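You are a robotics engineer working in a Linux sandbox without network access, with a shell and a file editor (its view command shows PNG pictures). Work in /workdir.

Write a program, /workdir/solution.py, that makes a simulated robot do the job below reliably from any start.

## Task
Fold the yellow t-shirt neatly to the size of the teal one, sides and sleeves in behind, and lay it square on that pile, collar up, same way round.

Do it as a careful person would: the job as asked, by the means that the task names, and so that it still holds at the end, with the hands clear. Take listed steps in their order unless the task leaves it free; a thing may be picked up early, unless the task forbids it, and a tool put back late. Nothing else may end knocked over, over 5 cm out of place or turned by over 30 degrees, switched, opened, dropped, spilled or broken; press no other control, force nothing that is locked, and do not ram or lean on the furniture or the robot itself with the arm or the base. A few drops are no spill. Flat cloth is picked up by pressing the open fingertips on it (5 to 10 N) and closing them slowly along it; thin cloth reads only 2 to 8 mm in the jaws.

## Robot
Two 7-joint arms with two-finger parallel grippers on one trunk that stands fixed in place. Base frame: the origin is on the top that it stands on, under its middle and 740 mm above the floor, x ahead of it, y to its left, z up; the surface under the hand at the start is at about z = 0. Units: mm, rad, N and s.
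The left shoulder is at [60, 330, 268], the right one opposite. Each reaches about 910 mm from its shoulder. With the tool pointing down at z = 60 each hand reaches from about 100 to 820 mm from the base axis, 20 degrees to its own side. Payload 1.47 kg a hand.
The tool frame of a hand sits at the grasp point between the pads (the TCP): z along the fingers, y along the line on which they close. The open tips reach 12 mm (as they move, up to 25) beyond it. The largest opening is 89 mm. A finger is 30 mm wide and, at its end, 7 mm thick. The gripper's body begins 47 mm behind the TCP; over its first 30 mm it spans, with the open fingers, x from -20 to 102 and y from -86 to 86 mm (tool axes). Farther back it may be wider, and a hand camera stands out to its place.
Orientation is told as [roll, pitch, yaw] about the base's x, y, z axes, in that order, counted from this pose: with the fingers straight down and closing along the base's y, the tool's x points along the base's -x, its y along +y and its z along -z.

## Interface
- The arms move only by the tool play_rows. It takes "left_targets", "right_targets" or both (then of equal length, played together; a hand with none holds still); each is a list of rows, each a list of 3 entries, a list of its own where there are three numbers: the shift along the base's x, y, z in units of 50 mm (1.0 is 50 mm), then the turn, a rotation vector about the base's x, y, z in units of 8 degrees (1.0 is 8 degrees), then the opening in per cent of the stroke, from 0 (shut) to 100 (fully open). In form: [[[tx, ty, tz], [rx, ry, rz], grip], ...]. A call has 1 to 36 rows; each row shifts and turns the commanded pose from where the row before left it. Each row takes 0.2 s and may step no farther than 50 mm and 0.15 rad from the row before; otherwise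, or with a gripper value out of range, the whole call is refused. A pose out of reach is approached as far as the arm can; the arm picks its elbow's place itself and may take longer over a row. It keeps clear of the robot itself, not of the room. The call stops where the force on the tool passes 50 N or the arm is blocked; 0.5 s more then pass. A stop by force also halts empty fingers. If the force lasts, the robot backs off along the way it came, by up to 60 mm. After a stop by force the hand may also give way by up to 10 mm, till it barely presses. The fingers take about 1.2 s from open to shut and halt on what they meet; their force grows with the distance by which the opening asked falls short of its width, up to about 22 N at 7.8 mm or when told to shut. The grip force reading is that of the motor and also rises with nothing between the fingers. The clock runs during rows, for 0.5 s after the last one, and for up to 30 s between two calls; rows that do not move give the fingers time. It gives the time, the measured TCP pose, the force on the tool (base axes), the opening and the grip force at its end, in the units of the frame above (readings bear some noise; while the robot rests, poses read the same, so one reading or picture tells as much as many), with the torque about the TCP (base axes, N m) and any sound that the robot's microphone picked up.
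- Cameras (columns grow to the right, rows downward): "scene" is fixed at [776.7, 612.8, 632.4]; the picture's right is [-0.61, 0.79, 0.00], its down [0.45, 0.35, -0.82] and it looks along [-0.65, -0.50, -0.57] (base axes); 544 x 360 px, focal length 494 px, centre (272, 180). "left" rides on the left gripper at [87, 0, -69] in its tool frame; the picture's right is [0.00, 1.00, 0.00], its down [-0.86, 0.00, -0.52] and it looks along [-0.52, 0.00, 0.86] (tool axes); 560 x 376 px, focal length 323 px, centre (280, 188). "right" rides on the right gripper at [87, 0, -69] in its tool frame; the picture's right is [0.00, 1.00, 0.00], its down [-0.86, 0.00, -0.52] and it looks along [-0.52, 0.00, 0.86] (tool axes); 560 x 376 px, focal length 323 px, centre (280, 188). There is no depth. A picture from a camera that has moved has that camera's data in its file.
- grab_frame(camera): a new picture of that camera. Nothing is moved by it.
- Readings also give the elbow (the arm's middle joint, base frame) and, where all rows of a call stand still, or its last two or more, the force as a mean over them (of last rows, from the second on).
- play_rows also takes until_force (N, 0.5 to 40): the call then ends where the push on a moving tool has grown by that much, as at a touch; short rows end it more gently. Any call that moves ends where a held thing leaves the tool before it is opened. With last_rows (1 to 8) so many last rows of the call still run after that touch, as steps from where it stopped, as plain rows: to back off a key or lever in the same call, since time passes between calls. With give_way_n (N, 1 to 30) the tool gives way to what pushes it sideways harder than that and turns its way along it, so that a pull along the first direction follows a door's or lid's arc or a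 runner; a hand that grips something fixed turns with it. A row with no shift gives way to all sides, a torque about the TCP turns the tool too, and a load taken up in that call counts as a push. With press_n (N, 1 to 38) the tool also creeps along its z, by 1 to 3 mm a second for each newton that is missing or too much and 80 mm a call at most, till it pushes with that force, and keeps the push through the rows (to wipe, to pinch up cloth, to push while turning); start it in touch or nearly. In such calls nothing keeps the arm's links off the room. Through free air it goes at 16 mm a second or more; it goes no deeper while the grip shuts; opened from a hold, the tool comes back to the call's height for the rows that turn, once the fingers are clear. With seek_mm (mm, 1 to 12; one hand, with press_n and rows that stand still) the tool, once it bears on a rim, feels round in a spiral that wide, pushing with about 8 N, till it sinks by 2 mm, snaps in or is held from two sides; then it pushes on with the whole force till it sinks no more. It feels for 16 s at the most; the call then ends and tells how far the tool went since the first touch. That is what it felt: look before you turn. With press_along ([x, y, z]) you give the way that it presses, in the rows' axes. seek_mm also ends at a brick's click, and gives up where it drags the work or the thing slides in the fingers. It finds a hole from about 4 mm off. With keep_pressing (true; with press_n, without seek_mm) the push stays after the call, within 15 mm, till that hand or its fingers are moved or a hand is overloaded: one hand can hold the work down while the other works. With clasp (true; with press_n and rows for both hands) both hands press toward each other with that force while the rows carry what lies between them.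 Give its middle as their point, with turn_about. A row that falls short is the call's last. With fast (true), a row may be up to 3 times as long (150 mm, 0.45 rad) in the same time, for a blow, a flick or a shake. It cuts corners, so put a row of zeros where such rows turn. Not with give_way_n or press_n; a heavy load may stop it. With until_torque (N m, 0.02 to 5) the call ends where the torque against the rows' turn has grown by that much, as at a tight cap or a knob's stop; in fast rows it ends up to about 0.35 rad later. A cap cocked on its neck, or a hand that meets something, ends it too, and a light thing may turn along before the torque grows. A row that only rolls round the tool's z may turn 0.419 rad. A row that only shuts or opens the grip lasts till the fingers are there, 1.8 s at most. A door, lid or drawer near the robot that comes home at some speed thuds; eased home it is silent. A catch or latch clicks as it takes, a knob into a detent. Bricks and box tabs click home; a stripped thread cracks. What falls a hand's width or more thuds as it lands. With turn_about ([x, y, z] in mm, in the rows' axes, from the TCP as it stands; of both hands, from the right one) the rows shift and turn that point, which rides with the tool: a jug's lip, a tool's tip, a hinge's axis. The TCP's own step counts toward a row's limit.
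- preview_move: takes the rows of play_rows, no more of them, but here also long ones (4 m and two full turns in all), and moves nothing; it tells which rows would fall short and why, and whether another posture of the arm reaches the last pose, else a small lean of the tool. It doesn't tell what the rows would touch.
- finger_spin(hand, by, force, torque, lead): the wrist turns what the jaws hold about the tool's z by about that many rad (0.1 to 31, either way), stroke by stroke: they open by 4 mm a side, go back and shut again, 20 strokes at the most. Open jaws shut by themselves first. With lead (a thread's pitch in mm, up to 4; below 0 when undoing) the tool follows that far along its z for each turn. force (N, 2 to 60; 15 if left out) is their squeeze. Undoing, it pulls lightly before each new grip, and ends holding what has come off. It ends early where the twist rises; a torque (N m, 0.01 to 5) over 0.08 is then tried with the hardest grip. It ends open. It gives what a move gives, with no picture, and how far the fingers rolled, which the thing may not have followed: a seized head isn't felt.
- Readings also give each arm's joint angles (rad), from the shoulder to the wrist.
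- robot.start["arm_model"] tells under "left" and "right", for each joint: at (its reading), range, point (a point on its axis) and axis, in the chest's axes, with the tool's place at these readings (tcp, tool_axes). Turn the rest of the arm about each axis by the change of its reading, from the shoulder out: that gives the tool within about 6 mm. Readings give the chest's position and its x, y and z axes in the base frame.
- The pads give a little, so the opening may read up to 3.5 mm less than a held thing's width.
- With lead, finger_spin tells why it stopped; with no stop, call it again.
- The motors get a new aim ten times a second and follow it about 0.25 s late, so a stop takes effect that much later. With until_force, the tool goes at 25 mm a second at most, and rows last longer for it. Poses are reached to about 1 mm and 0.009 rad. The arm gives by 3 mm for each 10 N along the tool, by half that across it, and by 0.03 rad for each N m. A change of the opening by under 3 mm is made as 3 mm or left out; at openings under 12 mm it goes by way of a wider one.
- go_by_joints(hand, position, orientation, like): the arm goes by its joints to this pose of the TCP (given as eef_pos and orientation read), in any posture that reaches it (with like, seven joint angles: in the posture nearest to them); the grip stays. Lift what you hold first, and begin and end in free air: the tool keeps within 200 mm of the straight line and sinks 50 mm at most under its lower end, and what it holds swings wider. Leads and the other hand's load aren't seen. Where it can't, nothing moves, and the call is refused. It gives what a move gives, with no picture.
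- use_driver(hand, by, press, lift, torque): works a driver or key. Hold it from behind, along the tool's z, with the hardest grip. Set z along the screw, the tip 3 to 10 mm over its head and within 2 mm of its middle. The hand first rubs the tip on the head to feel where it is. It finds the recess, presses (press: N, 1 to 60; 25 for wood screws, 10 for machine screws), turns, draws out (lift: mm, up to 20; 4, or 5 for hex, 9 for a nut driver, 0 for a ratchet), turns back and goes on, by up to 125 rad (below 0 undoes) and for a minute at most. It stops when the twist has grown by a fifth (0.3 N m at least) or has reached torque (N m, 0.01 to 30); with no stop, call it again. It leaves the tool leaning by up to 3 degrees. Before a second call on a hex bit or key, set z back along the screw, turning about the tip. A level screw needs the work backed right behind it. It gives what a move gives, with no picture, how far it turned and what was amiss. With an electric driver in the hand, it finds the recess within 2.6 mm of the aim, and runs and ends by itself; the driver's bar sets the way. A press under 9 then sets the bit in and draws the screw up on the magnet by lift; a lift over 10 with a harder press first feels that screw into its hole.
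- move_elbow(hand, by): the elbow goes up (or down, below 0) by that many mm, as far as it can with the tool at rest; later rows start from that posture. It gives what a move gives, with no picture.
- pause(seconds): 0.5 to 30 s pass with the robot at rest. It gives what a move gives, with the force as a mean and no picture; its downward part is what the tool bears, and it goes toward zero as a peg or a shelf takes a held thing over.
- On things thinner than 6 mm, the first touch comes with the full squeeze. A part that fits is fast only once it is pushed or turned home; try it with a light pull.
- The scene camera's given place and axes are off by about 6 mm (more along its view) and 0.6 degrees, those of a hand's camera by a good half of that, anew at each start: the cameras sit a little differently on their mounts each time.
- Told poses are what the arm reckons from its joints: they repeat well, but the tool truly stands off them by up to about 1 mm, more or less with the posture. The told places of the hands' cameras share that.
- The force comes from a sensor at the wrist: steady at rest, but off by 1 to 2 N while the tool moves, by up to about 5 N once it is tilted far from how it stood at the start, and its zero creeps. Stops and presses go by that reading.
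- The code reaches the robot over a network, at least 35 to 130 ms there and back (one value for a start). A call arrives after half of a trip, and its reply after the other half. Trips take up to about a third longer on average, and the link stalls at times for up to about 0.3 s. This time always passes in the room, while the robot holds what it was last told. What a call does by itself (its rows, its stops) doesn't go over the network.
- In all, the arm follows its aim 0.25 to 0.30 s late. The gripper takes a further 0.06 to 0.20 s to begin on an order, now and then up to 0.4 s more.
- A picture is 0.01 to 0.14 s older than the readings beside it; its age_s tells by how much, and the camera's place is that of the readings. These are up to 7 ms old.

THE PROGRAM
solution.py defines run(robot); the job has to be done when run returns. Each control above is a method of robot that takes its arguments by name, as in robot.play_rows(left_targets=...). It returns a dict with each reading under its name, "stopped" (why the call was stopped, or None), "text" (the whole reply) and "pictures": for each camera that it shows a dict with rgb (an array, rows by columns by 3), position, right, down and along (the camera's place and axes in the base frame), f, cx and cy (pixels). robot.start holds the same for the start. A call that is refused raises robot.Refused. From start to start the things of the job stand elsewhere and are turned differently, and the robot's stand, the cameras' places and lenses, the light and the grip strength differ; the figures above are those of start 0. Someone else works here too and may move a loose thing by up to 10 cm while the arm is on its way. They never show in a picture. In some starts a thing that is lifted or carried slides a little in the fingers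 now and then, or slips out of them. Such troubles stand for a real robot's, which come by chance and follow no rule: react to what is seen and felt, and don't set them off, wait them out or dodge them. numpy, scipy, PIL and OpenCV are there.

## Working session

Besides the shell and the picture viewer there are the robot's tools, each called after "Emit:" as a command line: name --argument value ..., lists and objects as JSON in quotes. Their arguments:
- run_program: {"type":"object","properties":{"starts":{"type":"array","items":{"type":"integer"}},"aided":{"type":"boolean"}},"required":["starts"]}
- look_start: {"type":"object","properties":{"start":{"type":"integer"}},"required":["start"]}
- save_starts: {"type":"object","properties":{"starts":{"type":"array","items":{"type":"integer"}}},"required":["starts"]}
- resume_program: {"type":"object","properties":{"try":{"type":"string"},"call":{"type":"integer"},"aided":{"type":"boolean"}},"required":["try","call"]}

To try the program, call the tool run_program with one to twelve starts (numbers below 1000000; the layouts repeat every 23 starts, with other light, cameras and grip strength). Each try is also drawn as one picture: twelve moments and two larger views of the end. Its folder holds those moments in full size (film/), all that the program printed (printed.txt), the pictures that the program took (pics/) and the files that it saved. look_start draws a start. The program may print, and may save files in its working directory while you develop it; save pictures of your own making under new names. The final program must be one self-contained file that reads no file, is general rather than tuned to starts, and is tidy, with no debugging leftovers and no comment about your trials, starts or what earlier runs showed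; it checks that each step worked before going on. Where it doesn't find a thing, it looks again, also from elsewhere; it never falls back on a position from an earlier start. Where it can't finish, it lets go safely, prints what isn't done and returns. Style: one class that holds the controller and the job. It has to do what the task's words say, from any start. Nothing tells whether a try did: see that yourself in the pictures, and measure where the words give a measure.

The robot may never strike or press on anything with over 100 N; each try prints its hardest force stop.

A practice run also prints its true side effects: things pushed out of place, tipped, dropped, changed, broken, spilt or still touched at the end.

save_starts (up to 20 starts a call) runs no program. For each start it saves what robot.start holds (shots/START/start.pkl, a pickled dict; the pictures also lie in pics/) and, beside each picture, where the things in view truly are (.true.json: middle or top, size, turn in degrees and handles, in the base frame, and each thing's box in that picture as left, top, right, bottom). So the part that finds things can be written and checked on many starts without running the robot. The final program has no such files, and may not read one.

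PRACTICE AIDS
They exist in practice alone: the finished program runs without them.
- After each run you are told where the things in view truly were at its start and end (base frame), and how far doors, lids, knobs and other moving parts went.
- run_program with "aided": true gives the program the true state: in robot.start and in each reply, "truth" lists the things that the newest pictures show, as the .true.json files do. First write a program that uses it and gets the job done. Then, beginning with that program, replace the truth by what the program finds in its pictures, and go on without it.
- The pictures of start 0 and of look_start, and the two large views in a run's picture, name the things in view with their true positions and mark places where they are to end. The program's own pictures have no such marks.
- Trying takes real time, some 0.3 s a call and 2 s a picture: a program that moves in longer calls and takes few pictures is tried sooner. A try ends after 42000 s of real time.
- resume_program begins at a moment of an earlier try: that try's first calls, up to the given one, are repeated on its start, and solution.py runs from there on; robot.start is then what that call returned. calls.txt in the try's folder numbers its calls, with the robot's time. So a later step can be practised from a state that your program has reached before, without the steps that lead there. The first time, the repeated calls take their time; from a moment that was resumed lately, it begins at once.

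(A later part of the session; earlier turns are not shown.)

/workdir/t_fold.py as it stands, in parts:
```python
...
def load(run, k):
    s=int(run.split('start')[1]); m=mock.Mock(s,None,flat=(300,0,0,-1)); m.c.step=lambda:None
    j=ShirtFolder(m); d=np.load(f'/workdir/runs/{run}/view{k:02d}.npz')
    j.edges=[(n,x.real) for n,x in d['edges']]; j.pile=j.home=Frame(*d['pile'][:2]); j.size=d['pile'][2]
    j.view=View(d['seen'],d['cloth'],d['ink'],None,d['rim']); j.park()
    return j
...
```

Emit:
run_program --starts '[299,301,306,312,321,300,303,308,316,313,310,318]' --aided true

```text
start 299: the program ran to its end; ended at 560 s after 334 calls; force stops 0; side effects: none; picture: runs/015_start299/film.png
truly, at the start (base frame, mm): yellow t-shirt middle [306.0, 346.0, 26.0], its own corners (two of the hem, then the upper outer ends) [[287.0, 344.0, 1.0], [342.0, 306.0, 1.0], [377.0, 283.0, 5.0], [215.0, 384.0, 1.0]], the middle of its top edge [355.0, 241.0, 1.0], 24% lying open; folded teal t-shirt middle [184.0, 638.0, 31.0], turned 84.0 degrees
truly, at the end (base frame, mm): yellow t-shirt middle [200.0, 635.0, 54.0], its own corners (two of the hem, then the upper outer ends) [[117.0, 581.0, 45.0], [147.0, 703.0, 56.0], [158.0, 611.0, 60.0], [151.0, 678.0, 53.0]], the middle of its top edge [75.0, 623.0, 43.0], 30% lying open; folded teal t-shirt middle [185.0, 632.0, 31.0], turned 89.0 degrees; folded white t-shirt middle [192.0, 624.0, 10.0], turned 91.0 degrees
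Trying again: the fingers caught no cloth.
The yellow shirt lies folded on the pile.

start 301: the program ran to its end; ended at 589 s after 336 calls; force stops 0; side effects: none; picture: runs/015_start301/film.png
truly, at the start (base frame, mm): yellow t-shirt middle [199.0, 34.0, 26.0], its own corners (two of the hem, then the upper outer ends) [[215.0, 23.0, 1.0], [198.0, 88.0, 1.0], [187.0, 129.0, 5.0], [242.0, -55.0, 1.0]], the middle of its top edge [231.0, 145.0, 1.0], 24% lying open; folded teal t-shirt middle [312.0, -186.0, 31.0], turned -68.0 degrees; folded white t-shirt middle [314.0, -194.0, 10.0], turned -71.0 degrees
truly, at the end (base frame, mm): yellow t-shirt middle [294.0, -193.0, 54.0], its own corners (two of the hem, then the upper outer ends) [[337.0, -110.0, 51.0], [394.0, -212.0, 48.0], [297.0, -160.0, 69.0], [306.0, -124.0, 51.0]], the middle of its top edge [409.0, -147.0, 43.0], 30% lying open
The yellow shirt lies folded on the pile.

start 306: the program ran to its end; ended at 562 s after 354 calls; force stops 0; side effects: none; picture: runs/015_start306/film.png
truly, at the start (base frame, mm): yellow t-shirt middle [217.0, -11.0, 26.0], its own corners (two of the hem, then the upper outer ends) [[213.0, 8.0, 1.0], [184.0, -52.0, 1.0], [166.0, -91.0, 5.0], [241.0, 85.0, 1.0]], the middle of its top edge [122.0, -75.0, 1.0], 24% lying open; folded teal t-shirt middle [394.0, 234.0, 31.0], turned 17.0 degrees; folded white t-shirt middle [400.0, 230.0, 10.0], turned 15.0 degrees
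truly, at the end (base frame, mm): yellow t-shirt middle [403.0, 205.0, 56.0], its own corners (two of the hem, then the upper outer ends) [[319.0, 243.0, 49.0], [421.0, 279.0, 49.0], [430.0, 273.0, 61.0], [368.0, 220.0, 58.0]], the middle of its top edge [353.0, 326.0, 43.0], 31% lying open
The yellow shirt lies folded on the pile.

start 312: the program ran to its end; ended at 569 s after 321 calls; force stops 0; side effects: tee pile was pushed out of place; picture: runs/015_start312/film.png
truly, at the start (base frame, mm): yellow t-shirt middle [498.0, 171.0, 26.0], its own corners (two of the hem, then the upper outer ends) [[488.0, 186.0, 1.0], [481.0, 120.0, 1.0], [477.0, 78.0, 5.0], [488.0, 269.0, 1.0]], the middle of its top edge [430.0, 78.0, 1.0], 24% lying open
truly, at the end (base frame, mm): yellow t-shirt middle [790.0, 321.0, 54.0], its own corners (two of the hem, then the upper outer ends) [[723.0, 372.0, 49.0], [809.0, 411.0, 48.0], [759.0, 375.0, 49.0], [728.0, 318.0, 52.0]], the middle of its top edge [738.0, 436.0, 43.0], 31% lying open
The yellow shirt lies folded on the pile.

start 321: the program ran to its end; ended at 904 s after 546 calls; force stops 1, the hardest at 50 N; side effects: none; picture: runs/015_start321/film.png
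truly, at the start (base frame, mm): yellow t-shirt middle [221.0, -8.0, 26.0], its own corners (two of the hem, then the upper outer ends) [[204.0, 0.0, 1.0], [236.0, -59.0, 1.0], [256.0, -96.0, 5.0], [158.0, 68.0, 1.0]], the middle of its top edge [217.0, -122.0, 1.0], 24% lying open; folded teal t-shirt middle [277.0, 266.0, 31.0], turned 90.0 degrees; folded white t-shirt middle [278.0, 275.0, 10.0], turned 87.0 degrees
truly, at the end (base frame, mm): yellow t-shirt middle [294.0, 273.0, 55.0], its own corners (two of the hem, then the upper outer ends) [[210.0, 207.0, 49.0], [212.0, 316.0, 43.0], [247.0, 270.0, 64.0], [242.0, 263.0, 49.0]], the middle of its top edge [174.0, 269.0, 43.0], 30% lying open; folded teal t-shirt middle [278.0, 276.0, 31.0], turned 89.0 degrees; folded white t-shirt middle [279.0, 259.0, 10.0], turned 94.0 degrees
Trying again: the left hand fell short.
Trying again: the fold is out of reach.
Trying again: the fold is out of reach.
Trying again: stopped in row 26 (right hand): the force on the tool passed its limit at 50 N (the readings are from after the stop); the commanded pose is now the measured one.
The yellow shirt lies folded on the pile.

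start 300: the program ran to its end; ended at 835 s after 479 calls; force stops 0; side effects: none; picture: runs/015_start300/film.png
truly, at the start (base frame, mm): yellow t-shirt middle [243.0, -49.0, 26.0], its own corners (two of the hem, then the upper outer ends) [[227.0, -39.0, 1.0], [249.0, -102.0, 1.0], [264.0, -141.0, 5.0], [192.0, 36.0, 1.0]], the middle of its top edge [222.0, -162.0, 1.0], 24% lying open; folded teal t-shirt middle [367.0, 271.0, 31.0], turned 97.0 degrees; folded white t-shirt middle [365.0, 275.0, 10.0], turned 95.0 degrees
truly, at the end (base frame, mm): yellow t-shirt middle [385.0, 281.0, 53.0], its own corners (two of the hem, then the upper outer ends) [[326.0, 207.0, 55.0], [291.0, 337.0, 46.0], [364.0, 252.0, 65.0], [336.0, 271.0, 46.0]], the middle of its top edge [258.0, 256.0, 43.0], 32% lying open; folded teal t-shirt middle [369.0, 281.0, 31.0], turned 102.0 degrees; folded white t-shirt middle [371.0, 267.0, 10.0], turned 106.0 degrees
Trying again: the left hand fell short.
Trying again: the left hand fell short.
The yellow shirt lies folded on the pile.

start 303: the program ran to its end; ended at 712 s after 391 calls; force stops 0; side effects: none; picture: runs/015_start303/film.png
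truly, at the start (base frame, mm): yellow t-shirt middle [464.0, -140.0, 26.0], its own corners (two of the hem, then the upper outer ends) [[476.0, -125.0, 1.0], [410.0, -138.0, 1.0], [369.0, -146.0, 5.0], [555.0, -102.0, 1.0]], the middle of its top edge [355.0, -101.0, 1.0], 24% lying open; folded teal t-shirt middle [743.0, -192.0, 31.0], turned 1.0 degrees; folded white t-shirt middle [752.0, -193.0, 10.0], turned -2.0 degrees
truly, at the end (base frame, mm): yellow t-shirt middle [735.0, -225.0, 53.0], its own corners (two of the hem, then the upper outer ends) [[674.0, -139.0, 50.0], [789.0, -142.0, 48.0], [782.0, -195.0, 50.0], [689.0, -195.0, 47.0]], the middle of its top edge [748.0, -104.0, 43.0], 31% lying open
The yellow shirt lies folded on the pile.

start 308: the program ran to its end; ended at 585 s after 339 calls; force stops 0; side effects: none; picture: runs/015_start308/film.png
truly, at the start (base frame, mm): yellow t-shirt middle [307.0, -45.0, 26.0], its own corners (two of the hem, then the upper outer ends) [[294.0, -31.0, 1.0], [300.0, -98.0, 1.0], [304.0, -140.0, 5.0], [280.0, 50.0, 1.0]], the middle of its top edge [257.0, -148.0, 1.0], 24% lying open; folded teal t-shirt middle [475.0, 235.0, 31.0], turned 47.0 degrees; folded white t-shirt middle [482.0, 240.0, 10.0], turned 44.0 degrees
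truly, at the end (base frame, mm): yellow t-shirt middle [488.0, 217.0, 54.0], its own corners (two of the hem, then the upper outer ends) [[382.0, 239.0, 50.0], [474.0, 316.0, 53.0], [450.0, 252.0, 55.0], [478.0, 235.0, 46.0]], the middle of its top edge [403.0, 296.0, 43.0], 28% lying open
The yellow shirt lies folded on the pile.

start 316: the program ran to its end; ended at 620 s after 364 calls; force stops 0; side effects: tee pile was pushed out of place; picture: runs/015_start316/film.png
truly, at the start (base frame, mm): yellow t-shirt middle [250.0, 57.0, 26.0], its own corners (two of the hem, then the upper outer ends) [[244.0, 75.0, 1.0], [220.0, 12.0, 1.0], [206.0, -27.0, 5.0], [266.0, 154.0, 1.0]], the middle of its top edge [160.0, -15.0, 1.0], 24% lying open; folded teal t-shirt middle [493.0, 236.0, 31.0], turned 48.0 degrees; folded white t-shirt middle [497.0, 242.0, 10.0], turned 46.0 degrees
truly, at the end (base frame, mm): yellow t-shirt middle [515.0, 217.0, 54.0], its own corners (two of the hem, then the upper outer ends) [[419.0, 221.0, 55.0], [514.0, 294.0, 60.0], [530.0, 276.0, 50.0], [478.0, 268.0, 48.0]], the middle of its top edge [429.0, 318.0, 35.0], 31% lying open
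The yellow shirt lies folded on the pile.

start 313: the program ran to its end; ended at 486 s after 287 calls; force stops 0; side effects: none; picture: runs/015_start313/film.png
truly, at the start (base frame, mm): yellow t-shirt middle [407.0, 448.0, 26.0], its own corners (two of the hem, then the upper outer ends) [[390.0, 458.0, 1.0], [413.0, 395.0, 1.0], [429.0, 356.0, 5.0], [355.0, 532.0, 1.0]], the middle of its top edge [387.0, 336.0, 1.0], 24% lying open; folded teal t-shirt middle [443.0, 637.0, 31.0], turned 72.0 degrees
truly, at the end (base frame, mm): yellow t-shirt middle [446.0, 619.0, 51.0], its own corners (two of the hem, then the upper outer ends) [[367.0, 588.0, 47.0], [374.0, 684.0, 45.0], [403.0, 673.0, 63.0], [426.0, 625.0, 53.0]], the middle of its top edge [346.0, 649.0, 43.0], 30% lying open; folded teal t-shirt middle [432.0, 639.0, 31.0], turned 81.0 degrees
Not done: the yellow shirt is on the pile, but not neatly.

start 310: the program ran to its end; ended at 719 s after 394 calls; force stops 0; side effects: tee pile was pushed out of place; picture: runs/015_start310/film.png
truly, at the start (base frame, mm): yellow t-shirt middle [298.0, 454.0, 26.0], its own corners (two of the hem, then the upper outer ends) [[284.0, 467.0, 1.0], [293.0, 400.0, 1.0], [299.0, 359.0, 5.0], [266.0, 547.0, 1.0]], the middle of its top edge [253.0, 348.0, 1.0], 24% lying open; folded teal t-shirt middle [393.0, 777.0, 31.0], turned 86.0 degrees; folded white t-shirt middle [395.0, 790.0, 10.0], turned 83.0 degrees
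truly, at the end (base frame, mm): yellow t-shirt middle [397.0, 759.0, 53.0], its own corners (two of the hem, then the upper outer ends) [[299.0, 729.0, 50.0], [294.0, 818.0, 52.0], [384.0, 721.0, 58.0], [380.0, 772.0, 55.0]], the middle of its top edge [295.0, 773.0, 53.0], 28% lying open; folded white t-shirt middle [395.0, 730.0, 10.0], turned 86.0 degrees; folded teal t-shirt middle [403.0, 762.0, 31.0], turned 84.0 degrees
Not done: the yellow shirt is on the pile, but not neatly.

start 318: the program ran to its end; ended at 1072 s after 693 calls; force stops 5, the hardest at 70 N; side effects: tee pile was pushed out of place; picture: runs/015_start318/film.png
truly, at the start (base frame, mm): yellow t-shirt middle [467.0, -49.0, 26.0], its own corners (two of the hem, then the upper outer ends) [[450.0, -43.0, 1.0], [485.0, -100.0, 1.0], [507.0, -135.0, 5.0], [400.0, 23.0, 1.0]], the middle of its top edge [470.0, -164.0, 1.0], 24% lying open; folded teal t-shirt middle [349.0, 222.0, 31.0], turned 83.0 degrees; folded white t-shirt middle [352.0, 236.0, 10.0], turned 81.0 degrees
truly, at the end (base frame, mm): yellow t-shirt middle [455.0, -28.0, 9.0], its own corners (two of the hem, then the upper outer ends) [[416.0, -299.0, 9.0], [357.0, -29.0, 15.0], [658.0, 123.0, 9.0], [245.0, -23.0, 50.0]], the middle of its top edge [435.0, 134.0, 2.0], 62% lying open
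Trying again: stopped in row 20 (left hand): the force on the tool passed its limit at 70 N (the readings are from after the stop); the commanded pose is now the measured one.
Trying again: stopped in row 4 (right hand): the force on the tool passed its limit at 59 N (the readings are from after the stop); the commanded pose is now the measured one.
Trying again: stopped in row 3 (left hand): the force on the tool passed its limit at 67 N (the readings are from after the stop); the commanded pose is now the measured one.
Trying again: stopped in row 3 (left hand): the force on the tool passed its limit at 50 N (the readings are from after the stop); the commanded pose is now the measured one.
Trying again: stopped in row 4 (right hand): the force on the tool passed its limit at 53 N (the readings are from after the stop); the commanded pose is now the measured one.
EXC TimeoutError()
```

```bash
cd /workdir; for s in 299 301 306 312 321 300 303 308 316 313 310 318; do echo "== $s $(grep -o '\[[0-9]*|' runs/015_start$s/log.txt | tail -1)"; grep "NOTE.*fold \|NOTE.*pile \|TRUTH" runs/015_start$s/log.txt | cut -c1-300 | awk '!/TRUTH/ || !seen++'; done
```

```text
== 299 [7561|
NOTE 9 fold folds=[] misfit=22.04 box=[488.24, 435.61] at (587+26j) -179
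NOTE 11 fold folds=[1.0] misfit=10.04 box=[350.51, 438.06] at (584+42j) -177
NOTE 12 fold folds=[1.0, -1.0] misfit=9.66 box=[195.97, 435.01] at (589+75j) -173
NOTE 13 fold folds=[1.0, -1.0, 0.0] misfit=11.27 box=[204.41, 228.42] at (585+76j) -170
TRUTH corners [(-86-105j), (102-89j), (81+112j), (-99+114j)] own [((53-66j), 46.0), ((-69-39j), 57.0), ((23-25j), 60.0), ((-44-35j), 53.0)] neck (13-108j) 43.0 top 76.0 open 0.3
NOTE 14 pile low=[-8.2, -5.57] high=[6.44, 5.05] printed=(8.79+51.19j) size=(199.75+237.86j) turn=-0.0 fill=0.88 at (397+291j) 0
== 301 [7965|
NOTE 8 fold folds=[1.0] misfit=12.79 box=[282.21, 441.32] at (677-124j) 161
NOTE 9 fold folds=[1.0, -1.0] misfit=11.23 box=[189.51, 433.92] at (687-81j) 168
NOTE 10 fold folds=[1.0, -1.0, 0.0] misfit=8.64 box=[191.36, 221.66] at (688-79j) 170
TRUTH corners [(-101+103j), (-86-111j), (81-108j), (89+104j)] own [((57-67j), 52.0), ((-60-72j), 49.0), ((28-10j), 70.0), ((57-34j), 52.0)] neck (-8-116j) 43.0 top 76.0 open 0.3
NOTE 11 pile low=[-11.21, -4.86] high=[3.84, -2.33] printed=(-12.08+46.64j) size=(201.16+226.13j) turn=1.83 fill=0.92 at (446+208j) -13
== 306 [7273|
NOTE 7 fold folds=[1.0] misfit=14.19 box=[283.32, 440.98] at (216+13j) 28
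NOTE 8 fold folds=[1.0, -1.0] misfit=13.6 box=[185.18, 437.71] at (231-11j) 32
NOTE 9 fold folds=[1.0, -1.0, 0.0] misfit=13.82 box=[191.24, 229.99] at (234-15j) 35
TRUTH corners [(84+113j), (-97+120j), (-70-116j), (105-86j)] own [((60-49j), 50.0), ((-47-42j), 49.0), ((-53-32j), 62.0), ((25-9j), 57.0)] neck (-2-109j) 43.0 top 78.0 open 0.31
NOTE 10 pile low=[-5.87, -6.98] high=[9.65, 10.62] printed=(-2.72+49.27j) size=(194.39+246.88j) turn=2.5 fill=0.91 at (362+340j) -173
== 312 [7786|
NOTE 8 fold folds=[1.0] misfit=19.58 box=[291.96, 434.92] at (582-46j) 172
NOTE 9 fold folds=[1.0, -1.0] misfit=18.9 box=[194.34, 441.37] at (586-6j) 178
NOTE 10 fold folds=[1.0, -1.0, 0.0] misfit=13.71 box=[197.44, 226.76] at (594+3j) -175
TRUTH corners [(-102-80j), (99-87j), (93+112j), (-89+122j)] own [((41-54j), 49.0), ((-54-54j), 48.0), ((7-42j), 50.0), ((58-3j), 52.0)] neck (-0-106j) 43.0 top 74.0 open 0.31
NOTE 11 pile low=[-11.58, -4.84] high=[7.43, 8.32] printed=(4.1+58.34j) size=(205.6+242j) turn=0.89 fill=0.9 at (465+226j) -1
== 321 [11612|
NOTE 12 fold folds=[1.0] misfit=3.47 box=[289.89, 373.47] at (567+10j) 180
NOTE 13 fold folds=[1.0, -1.0] misfit=5.39 box=[186.44, 393.38] at (560+64j) -172
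NOTE 14 hitch the fold is out of reach 
NOTE 15 fold folds=[1.0, -1.0] misfit=5.22 box=[187.37, 383.44] at (568+62j) -173
NOTE 16 hitch the fold is out of reach 
NOTE 17 fold folds=[1.0, -1.0] misfit=5.35 box=[187.02, 383.72] at (568+61j) -173
NOTE 18 fold folds=[1.0, -1.0, 0.0] misfit=7.67 box=[194.43, 158.99] at (590+82j) -163
TRUTH corners [(-82-106j), (104-80j), (84+119j), (-98+106j)] own [((71-69j), 51.0), ((-39-67j), 43.0), ((7-31j), 65.0), ((14-37j), 50.0)] neck (9-104j) 43.0 top 76.0 open 0.29
NOTE 19 pile low=[-3.03, -1.67] high=[11.03, 4.1] printed=(-5.21+54.74j) size=(193.96+223.93j) turn=5.02 fill=0.93 at (372-240j) 0
== 300 [10285|
NOTE 8 fold folds=[] misfit=141.45 box=[424.48, 337.58] at (638-201j) -162
NOTE 15 fold folds=[1.0] misfit=9.84 box=[301.72, 425.88] at (576-28j) 175
NOTE 16 fold folds=[1.0, -1.0] misfit=5.9 box=[200.92, 414.49] at (578+11j) 180
NOTE 17 fold folds=[1.0, -1.0, 0.0] misfit=6.89 box=[205.6, 199.47] at (591+14j) -176
TRUTH corners [(-97-100j), (99-94j), (85+118j), (-96+110j)] own [((63-57j), 56.0), ((-72-65j), 46.0), ((27-12j), 66.0), ((3-35j), 46.0)] neck (-0-114j) 43.0 top 75.0 open 0.32
NOTE 19 pile low=[-3.65, -8.82] high=[7.16, 2.82] printed=(5.65+50.93j) size=(202.31+238.18j) turn=1.48 fill=0.92 at (430-223j) 0
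== 303 [7754|
NOTE 7 fold folds=[1.0] misfit=14.66 box=[284.61, 438.79] at (603+7j) -179
NOTE 8 fold folds=[1.0, -1.0] misfit=8.44 box=[195.36, 437.09] at (600+33j) -175
NOTE 9 fold folds=[1.0, -1.0, 0.0] misfit=12.99 box=[197.6, 216.46] at (602+35j) -174
TRUTH corners [(-88+108j), (-85-101j), (103-89j), (98+115j)] own [((74-64j), 51.0), ((-41-72j), 49.0), ((-39-20j), 50.0), ((55-9j), 47.0)] neck (4-105j) 43.0 top 75.0 open 0.31
NOTE 10 pile low=[-0.84, 0.23] high=[10.84, 5.1] printed=(-2.87+56.49j) size=(198.34+231.49j) turn=0.88 fill=0.93 at (459-222j) 0
== 308 [7670|
NOTE 8 fold folds=[1.0] misfit=16.32 box=[319.22, 431.71] at (603-14j) 178
NOTE 9 fold folds=[1.0, -1.0] misfit=12.1 box=[192.42, 435.55] at (605+27j) -176
NOTE 10 fold folds=[1.0, -1.0, 0.0] misfit=13.07 box=[193.97, 211.65] at (606+26j) -176
TRUTH corners [(-61-98j), (105-72j), (90+118j), (-94+111j)] own [((63-69j), 52.0), ((-57-58j), 54.0), ((6-29j), 56.0), ((-3+2j), 46.0)] neck (8-92j) 43.0 top 76.0 open 0.29
NOTE 11 pile low=[-6.01, 6.83] high=[10.01, 3.17] printed=(4.32+62.92j) size=(200.65+218.55j) turn=2.28 fill=0.89 at (439+242j) 0
== 316 [7555|
NOTE 7 fold folds=[1.0] misfit=14.19 box=[320.7, 434.44] at (254-40j) 30
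NOTE 8 fold folds=[1.0, -1.0] misfit=13.98 box=[188.56, 432.31] at (273-78j) 36
NOTE 9 fold folds=[1.0, -1.0, 0.0] misfit=13.2 box=[193.77, 224.77] at (271-72j) 35
TRUTH corners [(83+107j), (-101+106j), (-71-131j), (92-98j)] own [((56-59j), 54.0), ((-62-41j), 60.0), ((-58-19j), 50.0), ((-16-50j), 48.0)] neck (-16-120j) 42.0 top 78.0 open 0.32
NOTE 10 pile low=[-11.7, -10.0] high=[2.19, 3.7] printed=(-13.14+45.12j) size=(197.77+239.38j) turn=1.38 fill=0.93 at (341+281j) -179
== 313 [6828|
NOTE 8 fold folds=[1.0] misfit=14.52 box=[318.43, 443.28] at (621-66j) 170
NOTE 9 fold folds=[1.0, -1.0] misfit=9.7 box=[209.8, 431.97] at (624-33j) 176
NOTE 10 fold folds=[1.0, -1.0, 0.0] misfit=10.77 box=[214.47, 238.86] at (616-31j) 176
TRUTH corners [(114-86j), (122+84j), (-75+121j), (-93-72j)] own [((63-57j), 47.0), ((-32-65j), 45.0), ((-25-34j), 63.0), ((18-2j), 53.0)] neck (3-85j) 43.0 top 76.0 open 0.3
NOTE 11 pile low=[-5.0, 9.07] high=[24.15, 3.78] printed=(18.91+64.11j) size=(220.32+225.96j) turn=-4.52 fill=0.85 at (400+220j) -10
== 310 [9914|
NOTE 12 fold folds=[1.0] misfit=10.47 box=[281.08, 438.36] at (580+7j) -179
NOTE 13 fold folds=[1.0, -1.0] misfit=9.85 box=[193.69, 434.57] at (583+31j) -175
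NOTE 14 fold folds=[1.0, -1.0, 0.0] misfit=8.86 box=[193.61, 226.38] at (574+31j) -176
TRUTH corners [(-90-113j), (104-101j), (100+91j), (-90+89j)] own [((45-98j), 52.0), ((-42-113j), 53.0), ((44-14j), 60.0), ((-6-22j), 54.0)] neck (1-107j) 53.0 top 76.0 open 0.28
NOTE 15 pile low=[-0.24, -10.92] high=[7.14, -27.75] printed=(4.37+46.95j) size=(192+208.67j) turn=-0.0 fill=0.74 at (375+255j) 0
== 318 [12509|
```

```bash
cd /workdir; ls runs/015_start299 | head -80; ls runs/015_start299/pics | wc -l; cat sheet.py
```

```text
calls.txt
film
film.png
log.txt
note01.png
note02.png
note03.png
note04.png
note05.png
note06.png
note07.png
note08.png
note09.png
note10.png
note11.png
note12.png
note13.png
note14.png
pics
printed.txt
scene035_held.jpg
scene037_held.jpg
scene040_free.jpg
scene058_held.jpg
scene060_held.jpg
scene063_free.jpg
scene080_held.jpg
scene082_held.jpg
scene084_held.jpg
scene087_free.jpg
scene108_held.jpg
scene110_held.jpg
scene112_held.jpg
scene115_free.jpg
scene135_held.jpg
scene138_free.jpg
scene159_held.jpg
scene162_free.jpg
scene211_held.jpg
scene214_free.jpg
scene235_held.jpg
scene238_free.jpg
scene258_held.jpg
scene261_free.jpg
scene295_held.jpg
scene297_held.jpg
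scene299_held.jpg
scene301_held.jpg
scene304_free.jpg
scene314_pushed.jpg
scene329_pushed.jpg
solution.py
view01.npz
view02.npz
view03.npz
view04.npz
view05.npz
view06.npz
view07.npz
view08.npz
view09.npz
view10.npz
view11.npz
view12.npz
view13.npz
view14.npz
186
import sys, cv2, numpy as np
def sheet(files, out, cols=4, w=480):
    ims=[]
    for f in files:
        im=cv2.imread(f); im=cv2.resize(im,(w,int(im.shape[0]*w/im.shape[1])),interpolation=cv2.INTER_AREA)
        cv2.putText(im,'/'.join(f.split('/')[-2:])[-28:],(3,im.shape[0]-6),0,.45,(255,255,255),1); ims.append(im)
    h=max(i.shape[0] for i in ims); ims=[np.pad(i,((0,h-i.shape[0]),(0,0),(0,0))) for i in ims]
    cols=min(cols,len(ims)); ims+=[ims[0]*0]*(-len(ims)%cols)
    cv2.imwrite(out,np.vstack([np.hstack(ims[i:i+cols]) for i in range(0,len(ims),cols)]))
if __name__=='__main__': sheet(sys.argv[3:],'/tmp/s.png',int(sys.argv[1]),int(sys.argv[2]))
```

```bash
cd /workdir; cat > /tmp/tops.py <<'E'
import sys,glob,re,cv2,numpy as np
run=sys.argv[1]; starts=sys.argv[2:]
ims=[]
for s in starts:
    d=f'/workdir/runs/{run}_start{s}'
    L=open(d+'/log.txt').read()
    m=re.findall(r'NOTE (\d+) pile',L)
    if not m: continue
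    z=np.load(f'{d}/view{int(m[-1]):02d}.npz'); o,t,size=z['pile']
    u,v=np.meshgrid(np.arange(-140,140,.75),np.arange(-160,160,.75)); w=o+t*(-u*-1+1j*v)
    k=(w-(-200-900j))/2
    im=cv2.remap(z['rgb'],k.imag.astype(np.float32),k.real.astype(np.float32),cv2.INTER_CUBIC)[...,::-1].copy()
    cv2.rectangle(im,(int((140-94.5)/.75),int((160-114.5)/.75)),(int((140+94.5)/.75),int((160+114.5)/.75)),(255,0,0),1)
    cv2.putText(im,s,(5,20),0,.7,(255,255,255),2); ims.append(im)
ims+=[ims[0]*0]*(-len(ims)%4)
cv2.imwrite('/tmp/s.png',np.vstack([np.hstack(ims[i:i+4]) for i in range(0,len(ims),4)]))
E
python3 /tmp/tops.py 015 299 301 306 312 321 300 303 308 316 313 310
```

```text
(no output)
```

View /tmp/s.png

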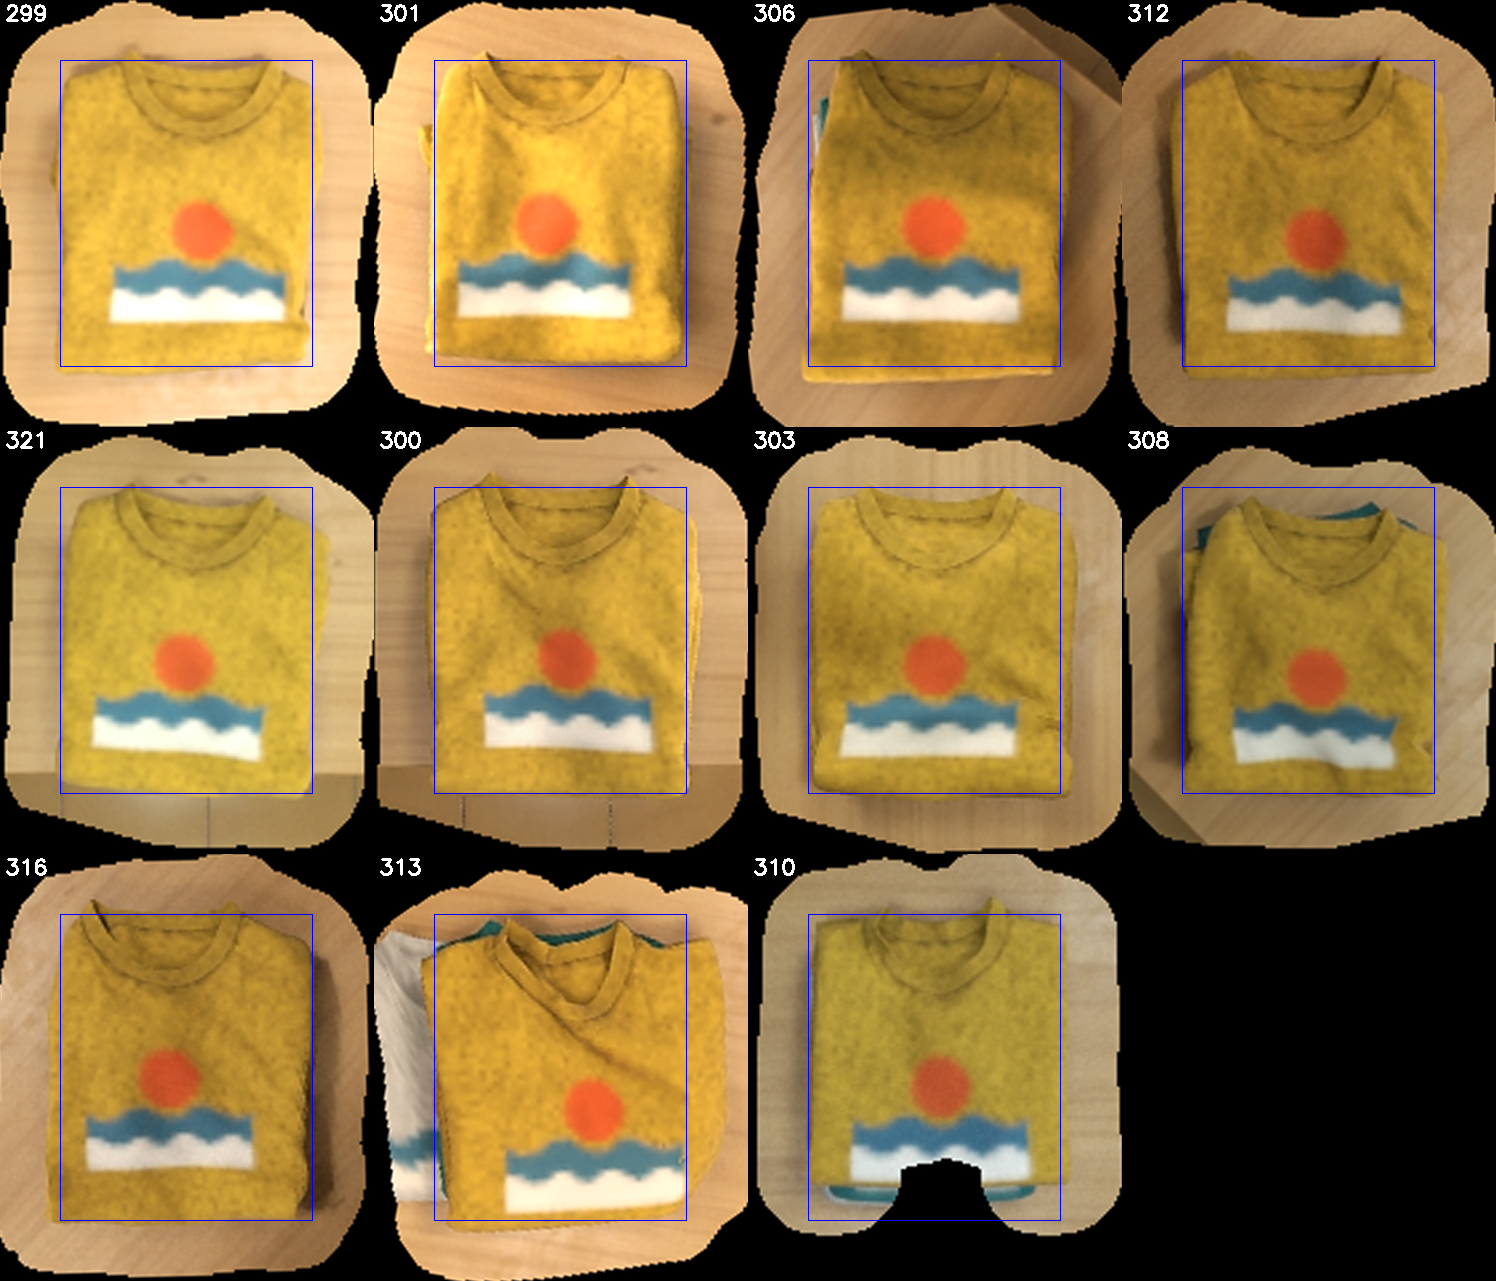

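View /workdir/runs/015_start299/film.png

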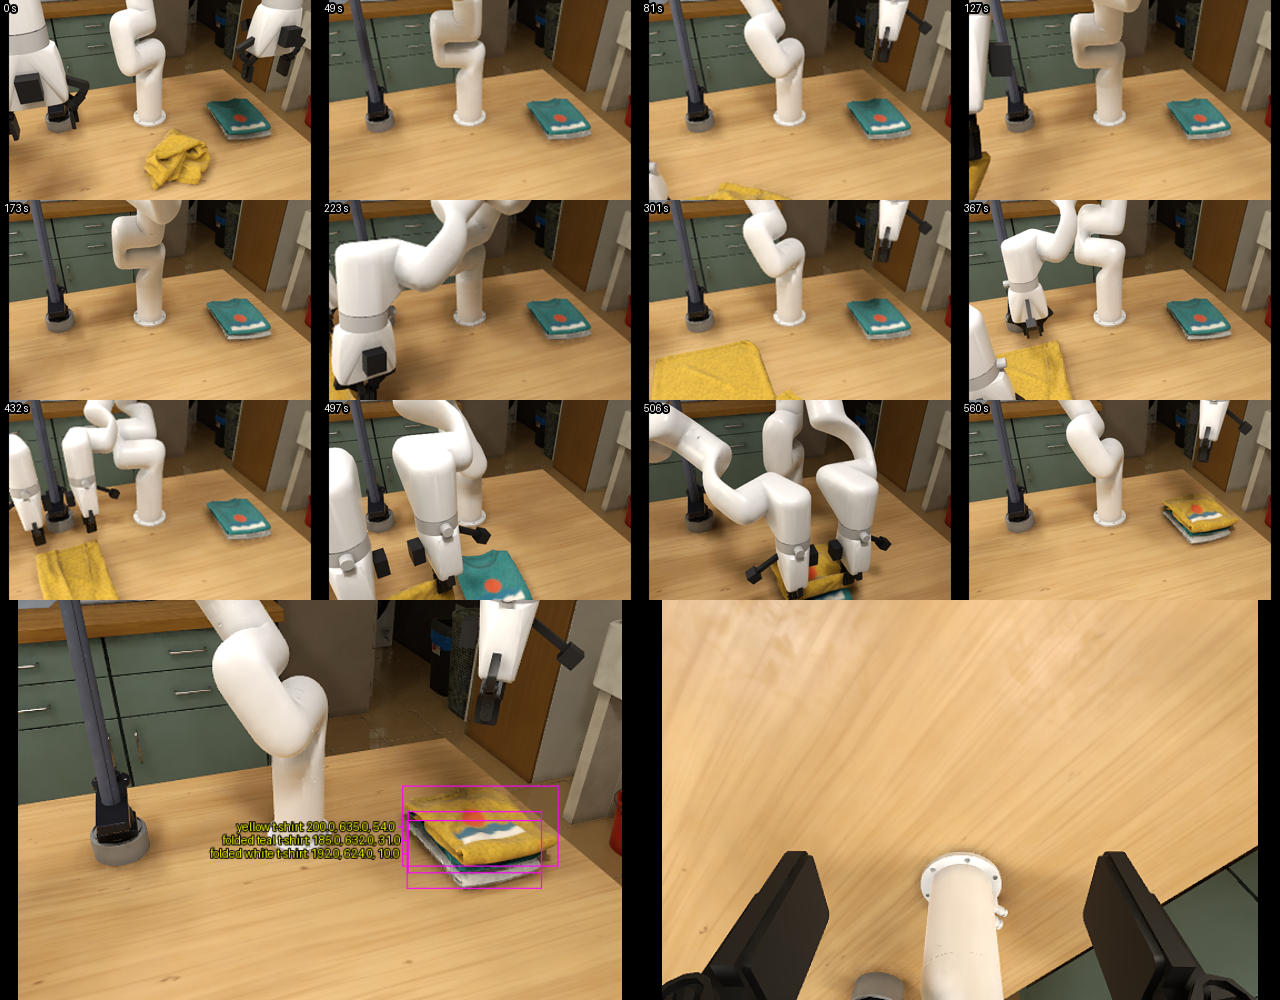

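```bash
cd /workdir; for s in 312 316 310 313; do echo "== $s"; grep -n "  pile \|push True\|drag_pile n=\|NOTE.*pile" runs/015_start$s/log.txt | cut -c1-190 | awk '{k=$3 $4 $5; if ($2=="pile" && k==p) next; p=k; print}' | grep -v "n=2 \|n=3 .* F\[0, 0, 0\]" | head -50; done; cat runs/015_start312/pics/$(ls runs/015_start312/pics | grep json | tail -1) | head -c 600
```

```text
== 312
6:  pile (776+332j) yaw 27 size (187+229j) true ([777.0, 331.0, 31.0], 26.0)
60:  pile (775+332j) yaw 27 size (187+229j) true ([777.0, 331.0, 31.0], 26.0)
77:  pile (776+332j) yaw 27 size (187+229j) true ([777.0, 331.0, 31.0], 26.0)
111:  pile (776+333j) yaw 28 size (187+229j) true ([777.0, 331.0, 31.0], 26.0)
126:  pile (776+332j) yaw 27 size (187+229j) true ([777.0, 331.0, 31.0], 26.0)
156:  pile (775+331j) yaw 27 size (187+229j) true ([777.0, 331.0, 31.0], 26.0)
169:  #232 [5950|403.4] <genexpr>/slide/drag_pile n=16 L[751, 332, 115] F[0, 0, 0] w88.8/0 R[259, -567, 324] F[0, 0, 0] w88.3/0
173:  #236 [5994|413.5] <genexpr>/slide/drag_pile n=23 L[451, 199, 48] F[3, 4, 8] w89.3/1
176:  pile (465+226j) yaw 89 size (187+229j) true ([462.0, 224.0, 31.0], 89.0)
195:NOTE 11 pile low=[-11.58, -4.84] high=[7.43, 8.32] printed=(4.1+58.34j) size=(205.6+242j) turn=0.89 fill=0.9 at (465+226j) -1
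208:  push True ['left'] [465.+226.j 420.+100.j] [89. 90.]
213:  pile (440+94j) yaw 96 size (187+229j) true ([462.0, 224.0, 31.0], 89.0)
220:  push True ['left', 'right'] [440.+94.j 440.+94.j] [96. 65.]
223:  pile (444+91j) yaw 65 size (187+229j) true ([462.0, 224.0, 31.0], 89.0)
237:  push True ['left'] [444.+91.j 440.+60.j] [65. 60.]
240:  pile (434+57j) yaw 59 size (187+229j) true ([462.0, 224.0, 31.0], 89.0)
249:  push True ['left'] [434. +57.j 776.+332.j] [59. 27.]
252:  pile (764+329j) yaw 16 size (187+229j) true ([462.0, 224.0, 31.0], 89.0)
257:  push True ['left'] [764.+329.j 776.+331.j] [16. 19.]
260:  pile (780+340j) yaw 23 size (187+229j) true ([462.0, 224.0, 31.0], 89.0)
== 316
8:  pile (496+231j) yaw 48 size (186+225j) true ([493.0, 236.0, 31.0], 48.0)
11:  pile (496+232j) yaw 50 size (186+225j) true ([493.0, 236.0, 31.0], 48.0)
23:  #27 [126|41.2] <genexpr>/slide/drag_pile n=13 L[496, 233, 114] F[0, 0, 0] w88.9/0 R[259, -567, 324] F[0, 0, 0] w88.9/0
27:  #31 [179|49.9] <genexpr>/slide/drag_pile n=15 L[342, 540, 48] F[2, -5, 9] w89.5/1
30:  pile (343+536j) yaw 49 size (186+225j) true ([339.0, 539.0, 31.0], 49.0)
46:  pile (344+536j) yaw 49 size (186+225j) true ([339.0, 539.0, 31.0], 49.0)
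63:  pile (344+536j) yaw 50 size (186+225j) true ([339.0, 539.0, 31.0], 49.0)
80:  pile (343+536j) yaw 49 size (186+225j) true ([339.0, 539.0, 31.0], 49.0)
100:  pile (344+536j) yaw 50 size (186+225j) true ([339.0, 539.0, 31.0], 49.0)
118:  pile (345+536j) yaw 50 size (186+225j) true ([339.0, 539.0, 31.0], 49.0)
135:  pile (344+536j) yaw 50 size (186+225j) true ([339.0, 539.0, 31.0], 49.0)
164:  pile (345+535j) yaw 50 size (186+225j) true ([339.0, 539.0, 31.0], 49.0)
178:  #234 [5105|393.0] <genexpr>/slide/drag_pile n=7 L[345, 535, 114] F[1, 0, 0] w88.4/0 R[259, -568, 324] F[0, 0, 0] w88.9/0
182:  #238 [5136|400.2] <genexpr>/slide/drag_pile n=11 L[345, 300, 48] F[1, 4, 9] w89.1/2
185:  pile (342+301j) yaw 50 size (186+225j) true ([338.0, 305.0, 31.0], 49.0)
189:  #247 [5167|411.4] <genexpr>/slide/drag_pile n=10 L[342, 300, 114] F[1, 0, 0] w88.4/0 R[259, -568, 324] F[0, 0, 0] w88.9/0
190:  #248 [5172|412.8] <genexpr>/slide/drag_pile n=3 L[342, 300, 59] F[1, 0, 0] w88.4/0
193:  #251 [5232|420.6] <genexpr>/slide/drag_pile n=21 L[341, 279, 47] F[0, 1, 8] w90.0/3
195:  #253 [5240|422.5] drag_pile n=1 L[341, 279, 124] F[1, 0, 0] w88.4/0
197:  pile (349+276j) yaw -78 size (186+225j) true ([349.0, 278.0, 31.0], -79.0)
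200:  #260 [5271|433.4] <genexpr>/slide/drag_pile n=10 L[350, 276, 114] F[1, 0, 0] w88.4/0 R[259, -568, 324] F[0, 0, 0] w88.9/0
201:  #261 [5275|434.6] <genexpr>/slide/drag_pile n=3 L[350, 276, 58] F[1, 0, 0] w88.4/0
204:  #264 [5295|438.9] <genexpr>/slide/drag_pile n=3 L[342, 279, 48] F[3, -2, 8] w89.1/2
207:  pile (342+279j) yaw -83 size (186+225j) true ([342.0, 281.0, 31.0], -84.0)
210:  #272 [5328|450.5] <genexpr>/slide/drag_pile n=10 L[342, 278, 114] F[1, 0, 0] w88.4/0 R[259, -568, 324] F[0, 0, 0] w88.9/0
211:  #273 [5331|451.8] <genexpr>/slide/drag_pile n=3 L[342, 278, 58] F[1, 0, 0] w88.4/0
217:  pile (341+281j) yaw -89 size (186+225j) true ([341.0, 283.0, 31.0], -89.0)
237:NOTE 10 pile low=[-11.7, -10.0] high=[2.19, 3.7] printed=(-13.14+45.12j) size=(197.77+239.38j) turn=1.38 fill=0.93 at (341+281j) -179
251:  push True ['left'] [341.+281.j 400. +60.j] [-89. -90.]
254:  pile (392+55j) yaw -88 size (186+225j) true ([392.0, 56.0, 31.0], -89.0)
266:  push True ['left', 'right'] [392.+55.j 392.+55.j] [-88. -62.]
269:  pile (389+53j) yaw -61 size (186+225j) true ([392.0, 56.0, 31.0], -89.0)
297:  push True ['right'] [389.+53.j 455.-86.j] [-61. -29.]
300:  pile (456-75j) yaw -32 size (186+225j) true ([392.0, 56.0, 31.0], -89.0)
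305:  push True ['left'] [456.-75.j 439.-91.j] [-32. -28.]
308:  pile (433-98j) yaw -31 size (186+225j) true ([392.0, 56.0, 31.0], -89.0)
314:  push True ['left'] [433. -98.j 496.+231.j] [-31.  48.]
319:  pile (504+218j) yaw 44 size (186+225j) true ([392.0, 56.0, 31.0], -89.0)
== 310
10:  pile (396+773j) yaw 87 size (185+225j) true ([393.0, 777.0, 31.0], 86.0)
13:  pile (396+773j) yaw 86 size (185+225j) true ([393.0, 777.0, 31.0], 86.0)
31:  pile (396+772j) yaw 86 size (185+225j) true ([393.0, 777.0, 31.0], 86.0)
47:  pile (396+773j) yaw 86 size (185+225j) true ([393.0, 777.0, 31.0], 86.0)
80:  pile (396+772j) yaw 86 size (185+225j) true ([393.0, 777.0, 31.0], 86.0)
100:  pile (396+773j) yaw 86 size (185+225j) true ([393.0, 777.0, 31.0], 86.0)
120:  pile (396+773j) yaw 87 size (185+225j) true ([393.0, 777.0, 31.0], 86.0)
140:  pile (396+773j) yaw 86 size (185+225j) true ([393.0, 777.0, 31.0], 86.0)
158:  pile (396+772j) yaw 86 size (185+225j) true ([393.0, 777.0, 31.0], 86.0)
176:  pile (396+773j) yaw 86 size (185+225j) true ([393.0, 777.0, 31.0], 86.0)
225:  pile (396+772j) yaw 86 size (185+225j) true ([393.0, 777.0, 31.0], 86.0)
241:  pile (396+773j) yaw 86 size (185+225j) true ([393.0, 777.0, 31.0], 86.0)
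253:  #348 [8849|643.4] <genexpr>/slide/drag_pile n=10 L[397, 773, 114] F[0, 0, 0] w88.8/0 R[259, -568, 324] F[-1, 0, 0] w88.8/0
257:  #352 [8892|652.5] <genexpr>/slide/drag_pile n=21 L[381, 241, 48] F[-1, 3, 9] w89.3/0
260:  pile (375+255j) yaw 90 size (185+225j) true ([377.0, 258.0, 31.0], 90.0)
278:NOTE 15 pile low=[-0.24, -10.92] high=[7.14, -27.75] printed=(4.37+46.95j) size=(192+208.67j) turn=-0.0 fill=0.74 at (375+255j) 0
286:  push True ['left'] [375.+255.j 396.+773.j] [90. 87.]
289:  pile (407+759j) yaw 84 size (185+225j) true ([403.0, 762.0, 31.0], 84.0)
== 313
10:  pile (452+633j) yaw 72 size (195+233j) true ([443.0, 637.0, 31.0], 72.0)
13:  pile (453+633j) yaw 72 size (195+233j) true ([443.0, 637.0, 31.0], 72.0)
31:  pile (453+634j) yaw 72 size (195+233j) true ([443.0, 637.0, 31.0], 72.0)
47:  pile (453+635j) yaw 73 size (195+233j) true ([443.0, 637.0, 31.0], 72.0)
64:  pile (453+634j) yaw 72 size (195+233j) true ([443.0, 637.0, 31.0], 72.0)
120:  pile (453+635j) yaw 73 size (195+233j) true ([443.0, 637.0, 31.0], 72.0)
135:  pile (453+635j) yaw 72 size (195+233j) true ([443.0, 637.0, 31.0], 72.0)
149:  pile (453+635j) yaw 73 size (195+233j) true ([443.0, 637.0, 31.0], 72.0)
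177:  #240 [5453|406.8] <genexpr>/slide/drag_pile n=10 L[452, 635, 114] F[0, 0, 0] w88.7/0 R[258, -568, 324] F[0, 0, 0] w88.7/0
178:  #241 [5457|408.0] <genexpr>/slide/drag_pile n=3 L[452, 635, 58] F[-1, 0, 0] w88.7/0
181:  #244 [5509|415.2] <genexpr>/slide/drag_pile n=19 L[402, 222, 48] F[0, 4, 8] w89.3/0
184:  pile (400+220j) yaw 80 size (195+233j) true ([393.0, 235.0, 31.0], 80.0)
203:NOTE 11 pile low=[-5.0, 9.07] high=[24.15, 3.78] printed=(18.91+64.11j) size=(220.32+225.96j) turn=-4.52 fill=0.85 at (400+220j) -10
211:  push True ['left'] [400.+220.j 452.+633.j] [80. 72.]
214:  pile (443+635j) yaw 79 size (195+233j) true ([432.0, 639.0, 31.0], 81.0)
{"position": [737.9, 331.0, 451.8], "right": [-0.0072, -1.0, 0.0021], "down": [-0.9963, 0.0073, 0.0858], "along": [-0.0858, -0.0016, -0.9963], "f": 322.8, "cx": 280.0, "cy": 188.0, "age_s": 0.055}
```

```bash
cd /workdir; python3 - <<'E'
import cv2,numpy as np
ims=[]
for s in (312,316,310,313,300,321):
    im=cv2.imread(f'runs/015_start{s}/film.png'); im=im[600:,:640]; cv2.putText(im,str(s),(20,30),0,1,(255,255,255),2); ims.append(im)
cv2.imwrite('/tmp/s.png',np.vstack([np.hstack(ims[i:i+2]) for i in (0,2,4)]))
E
```

```text
(no output)
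```

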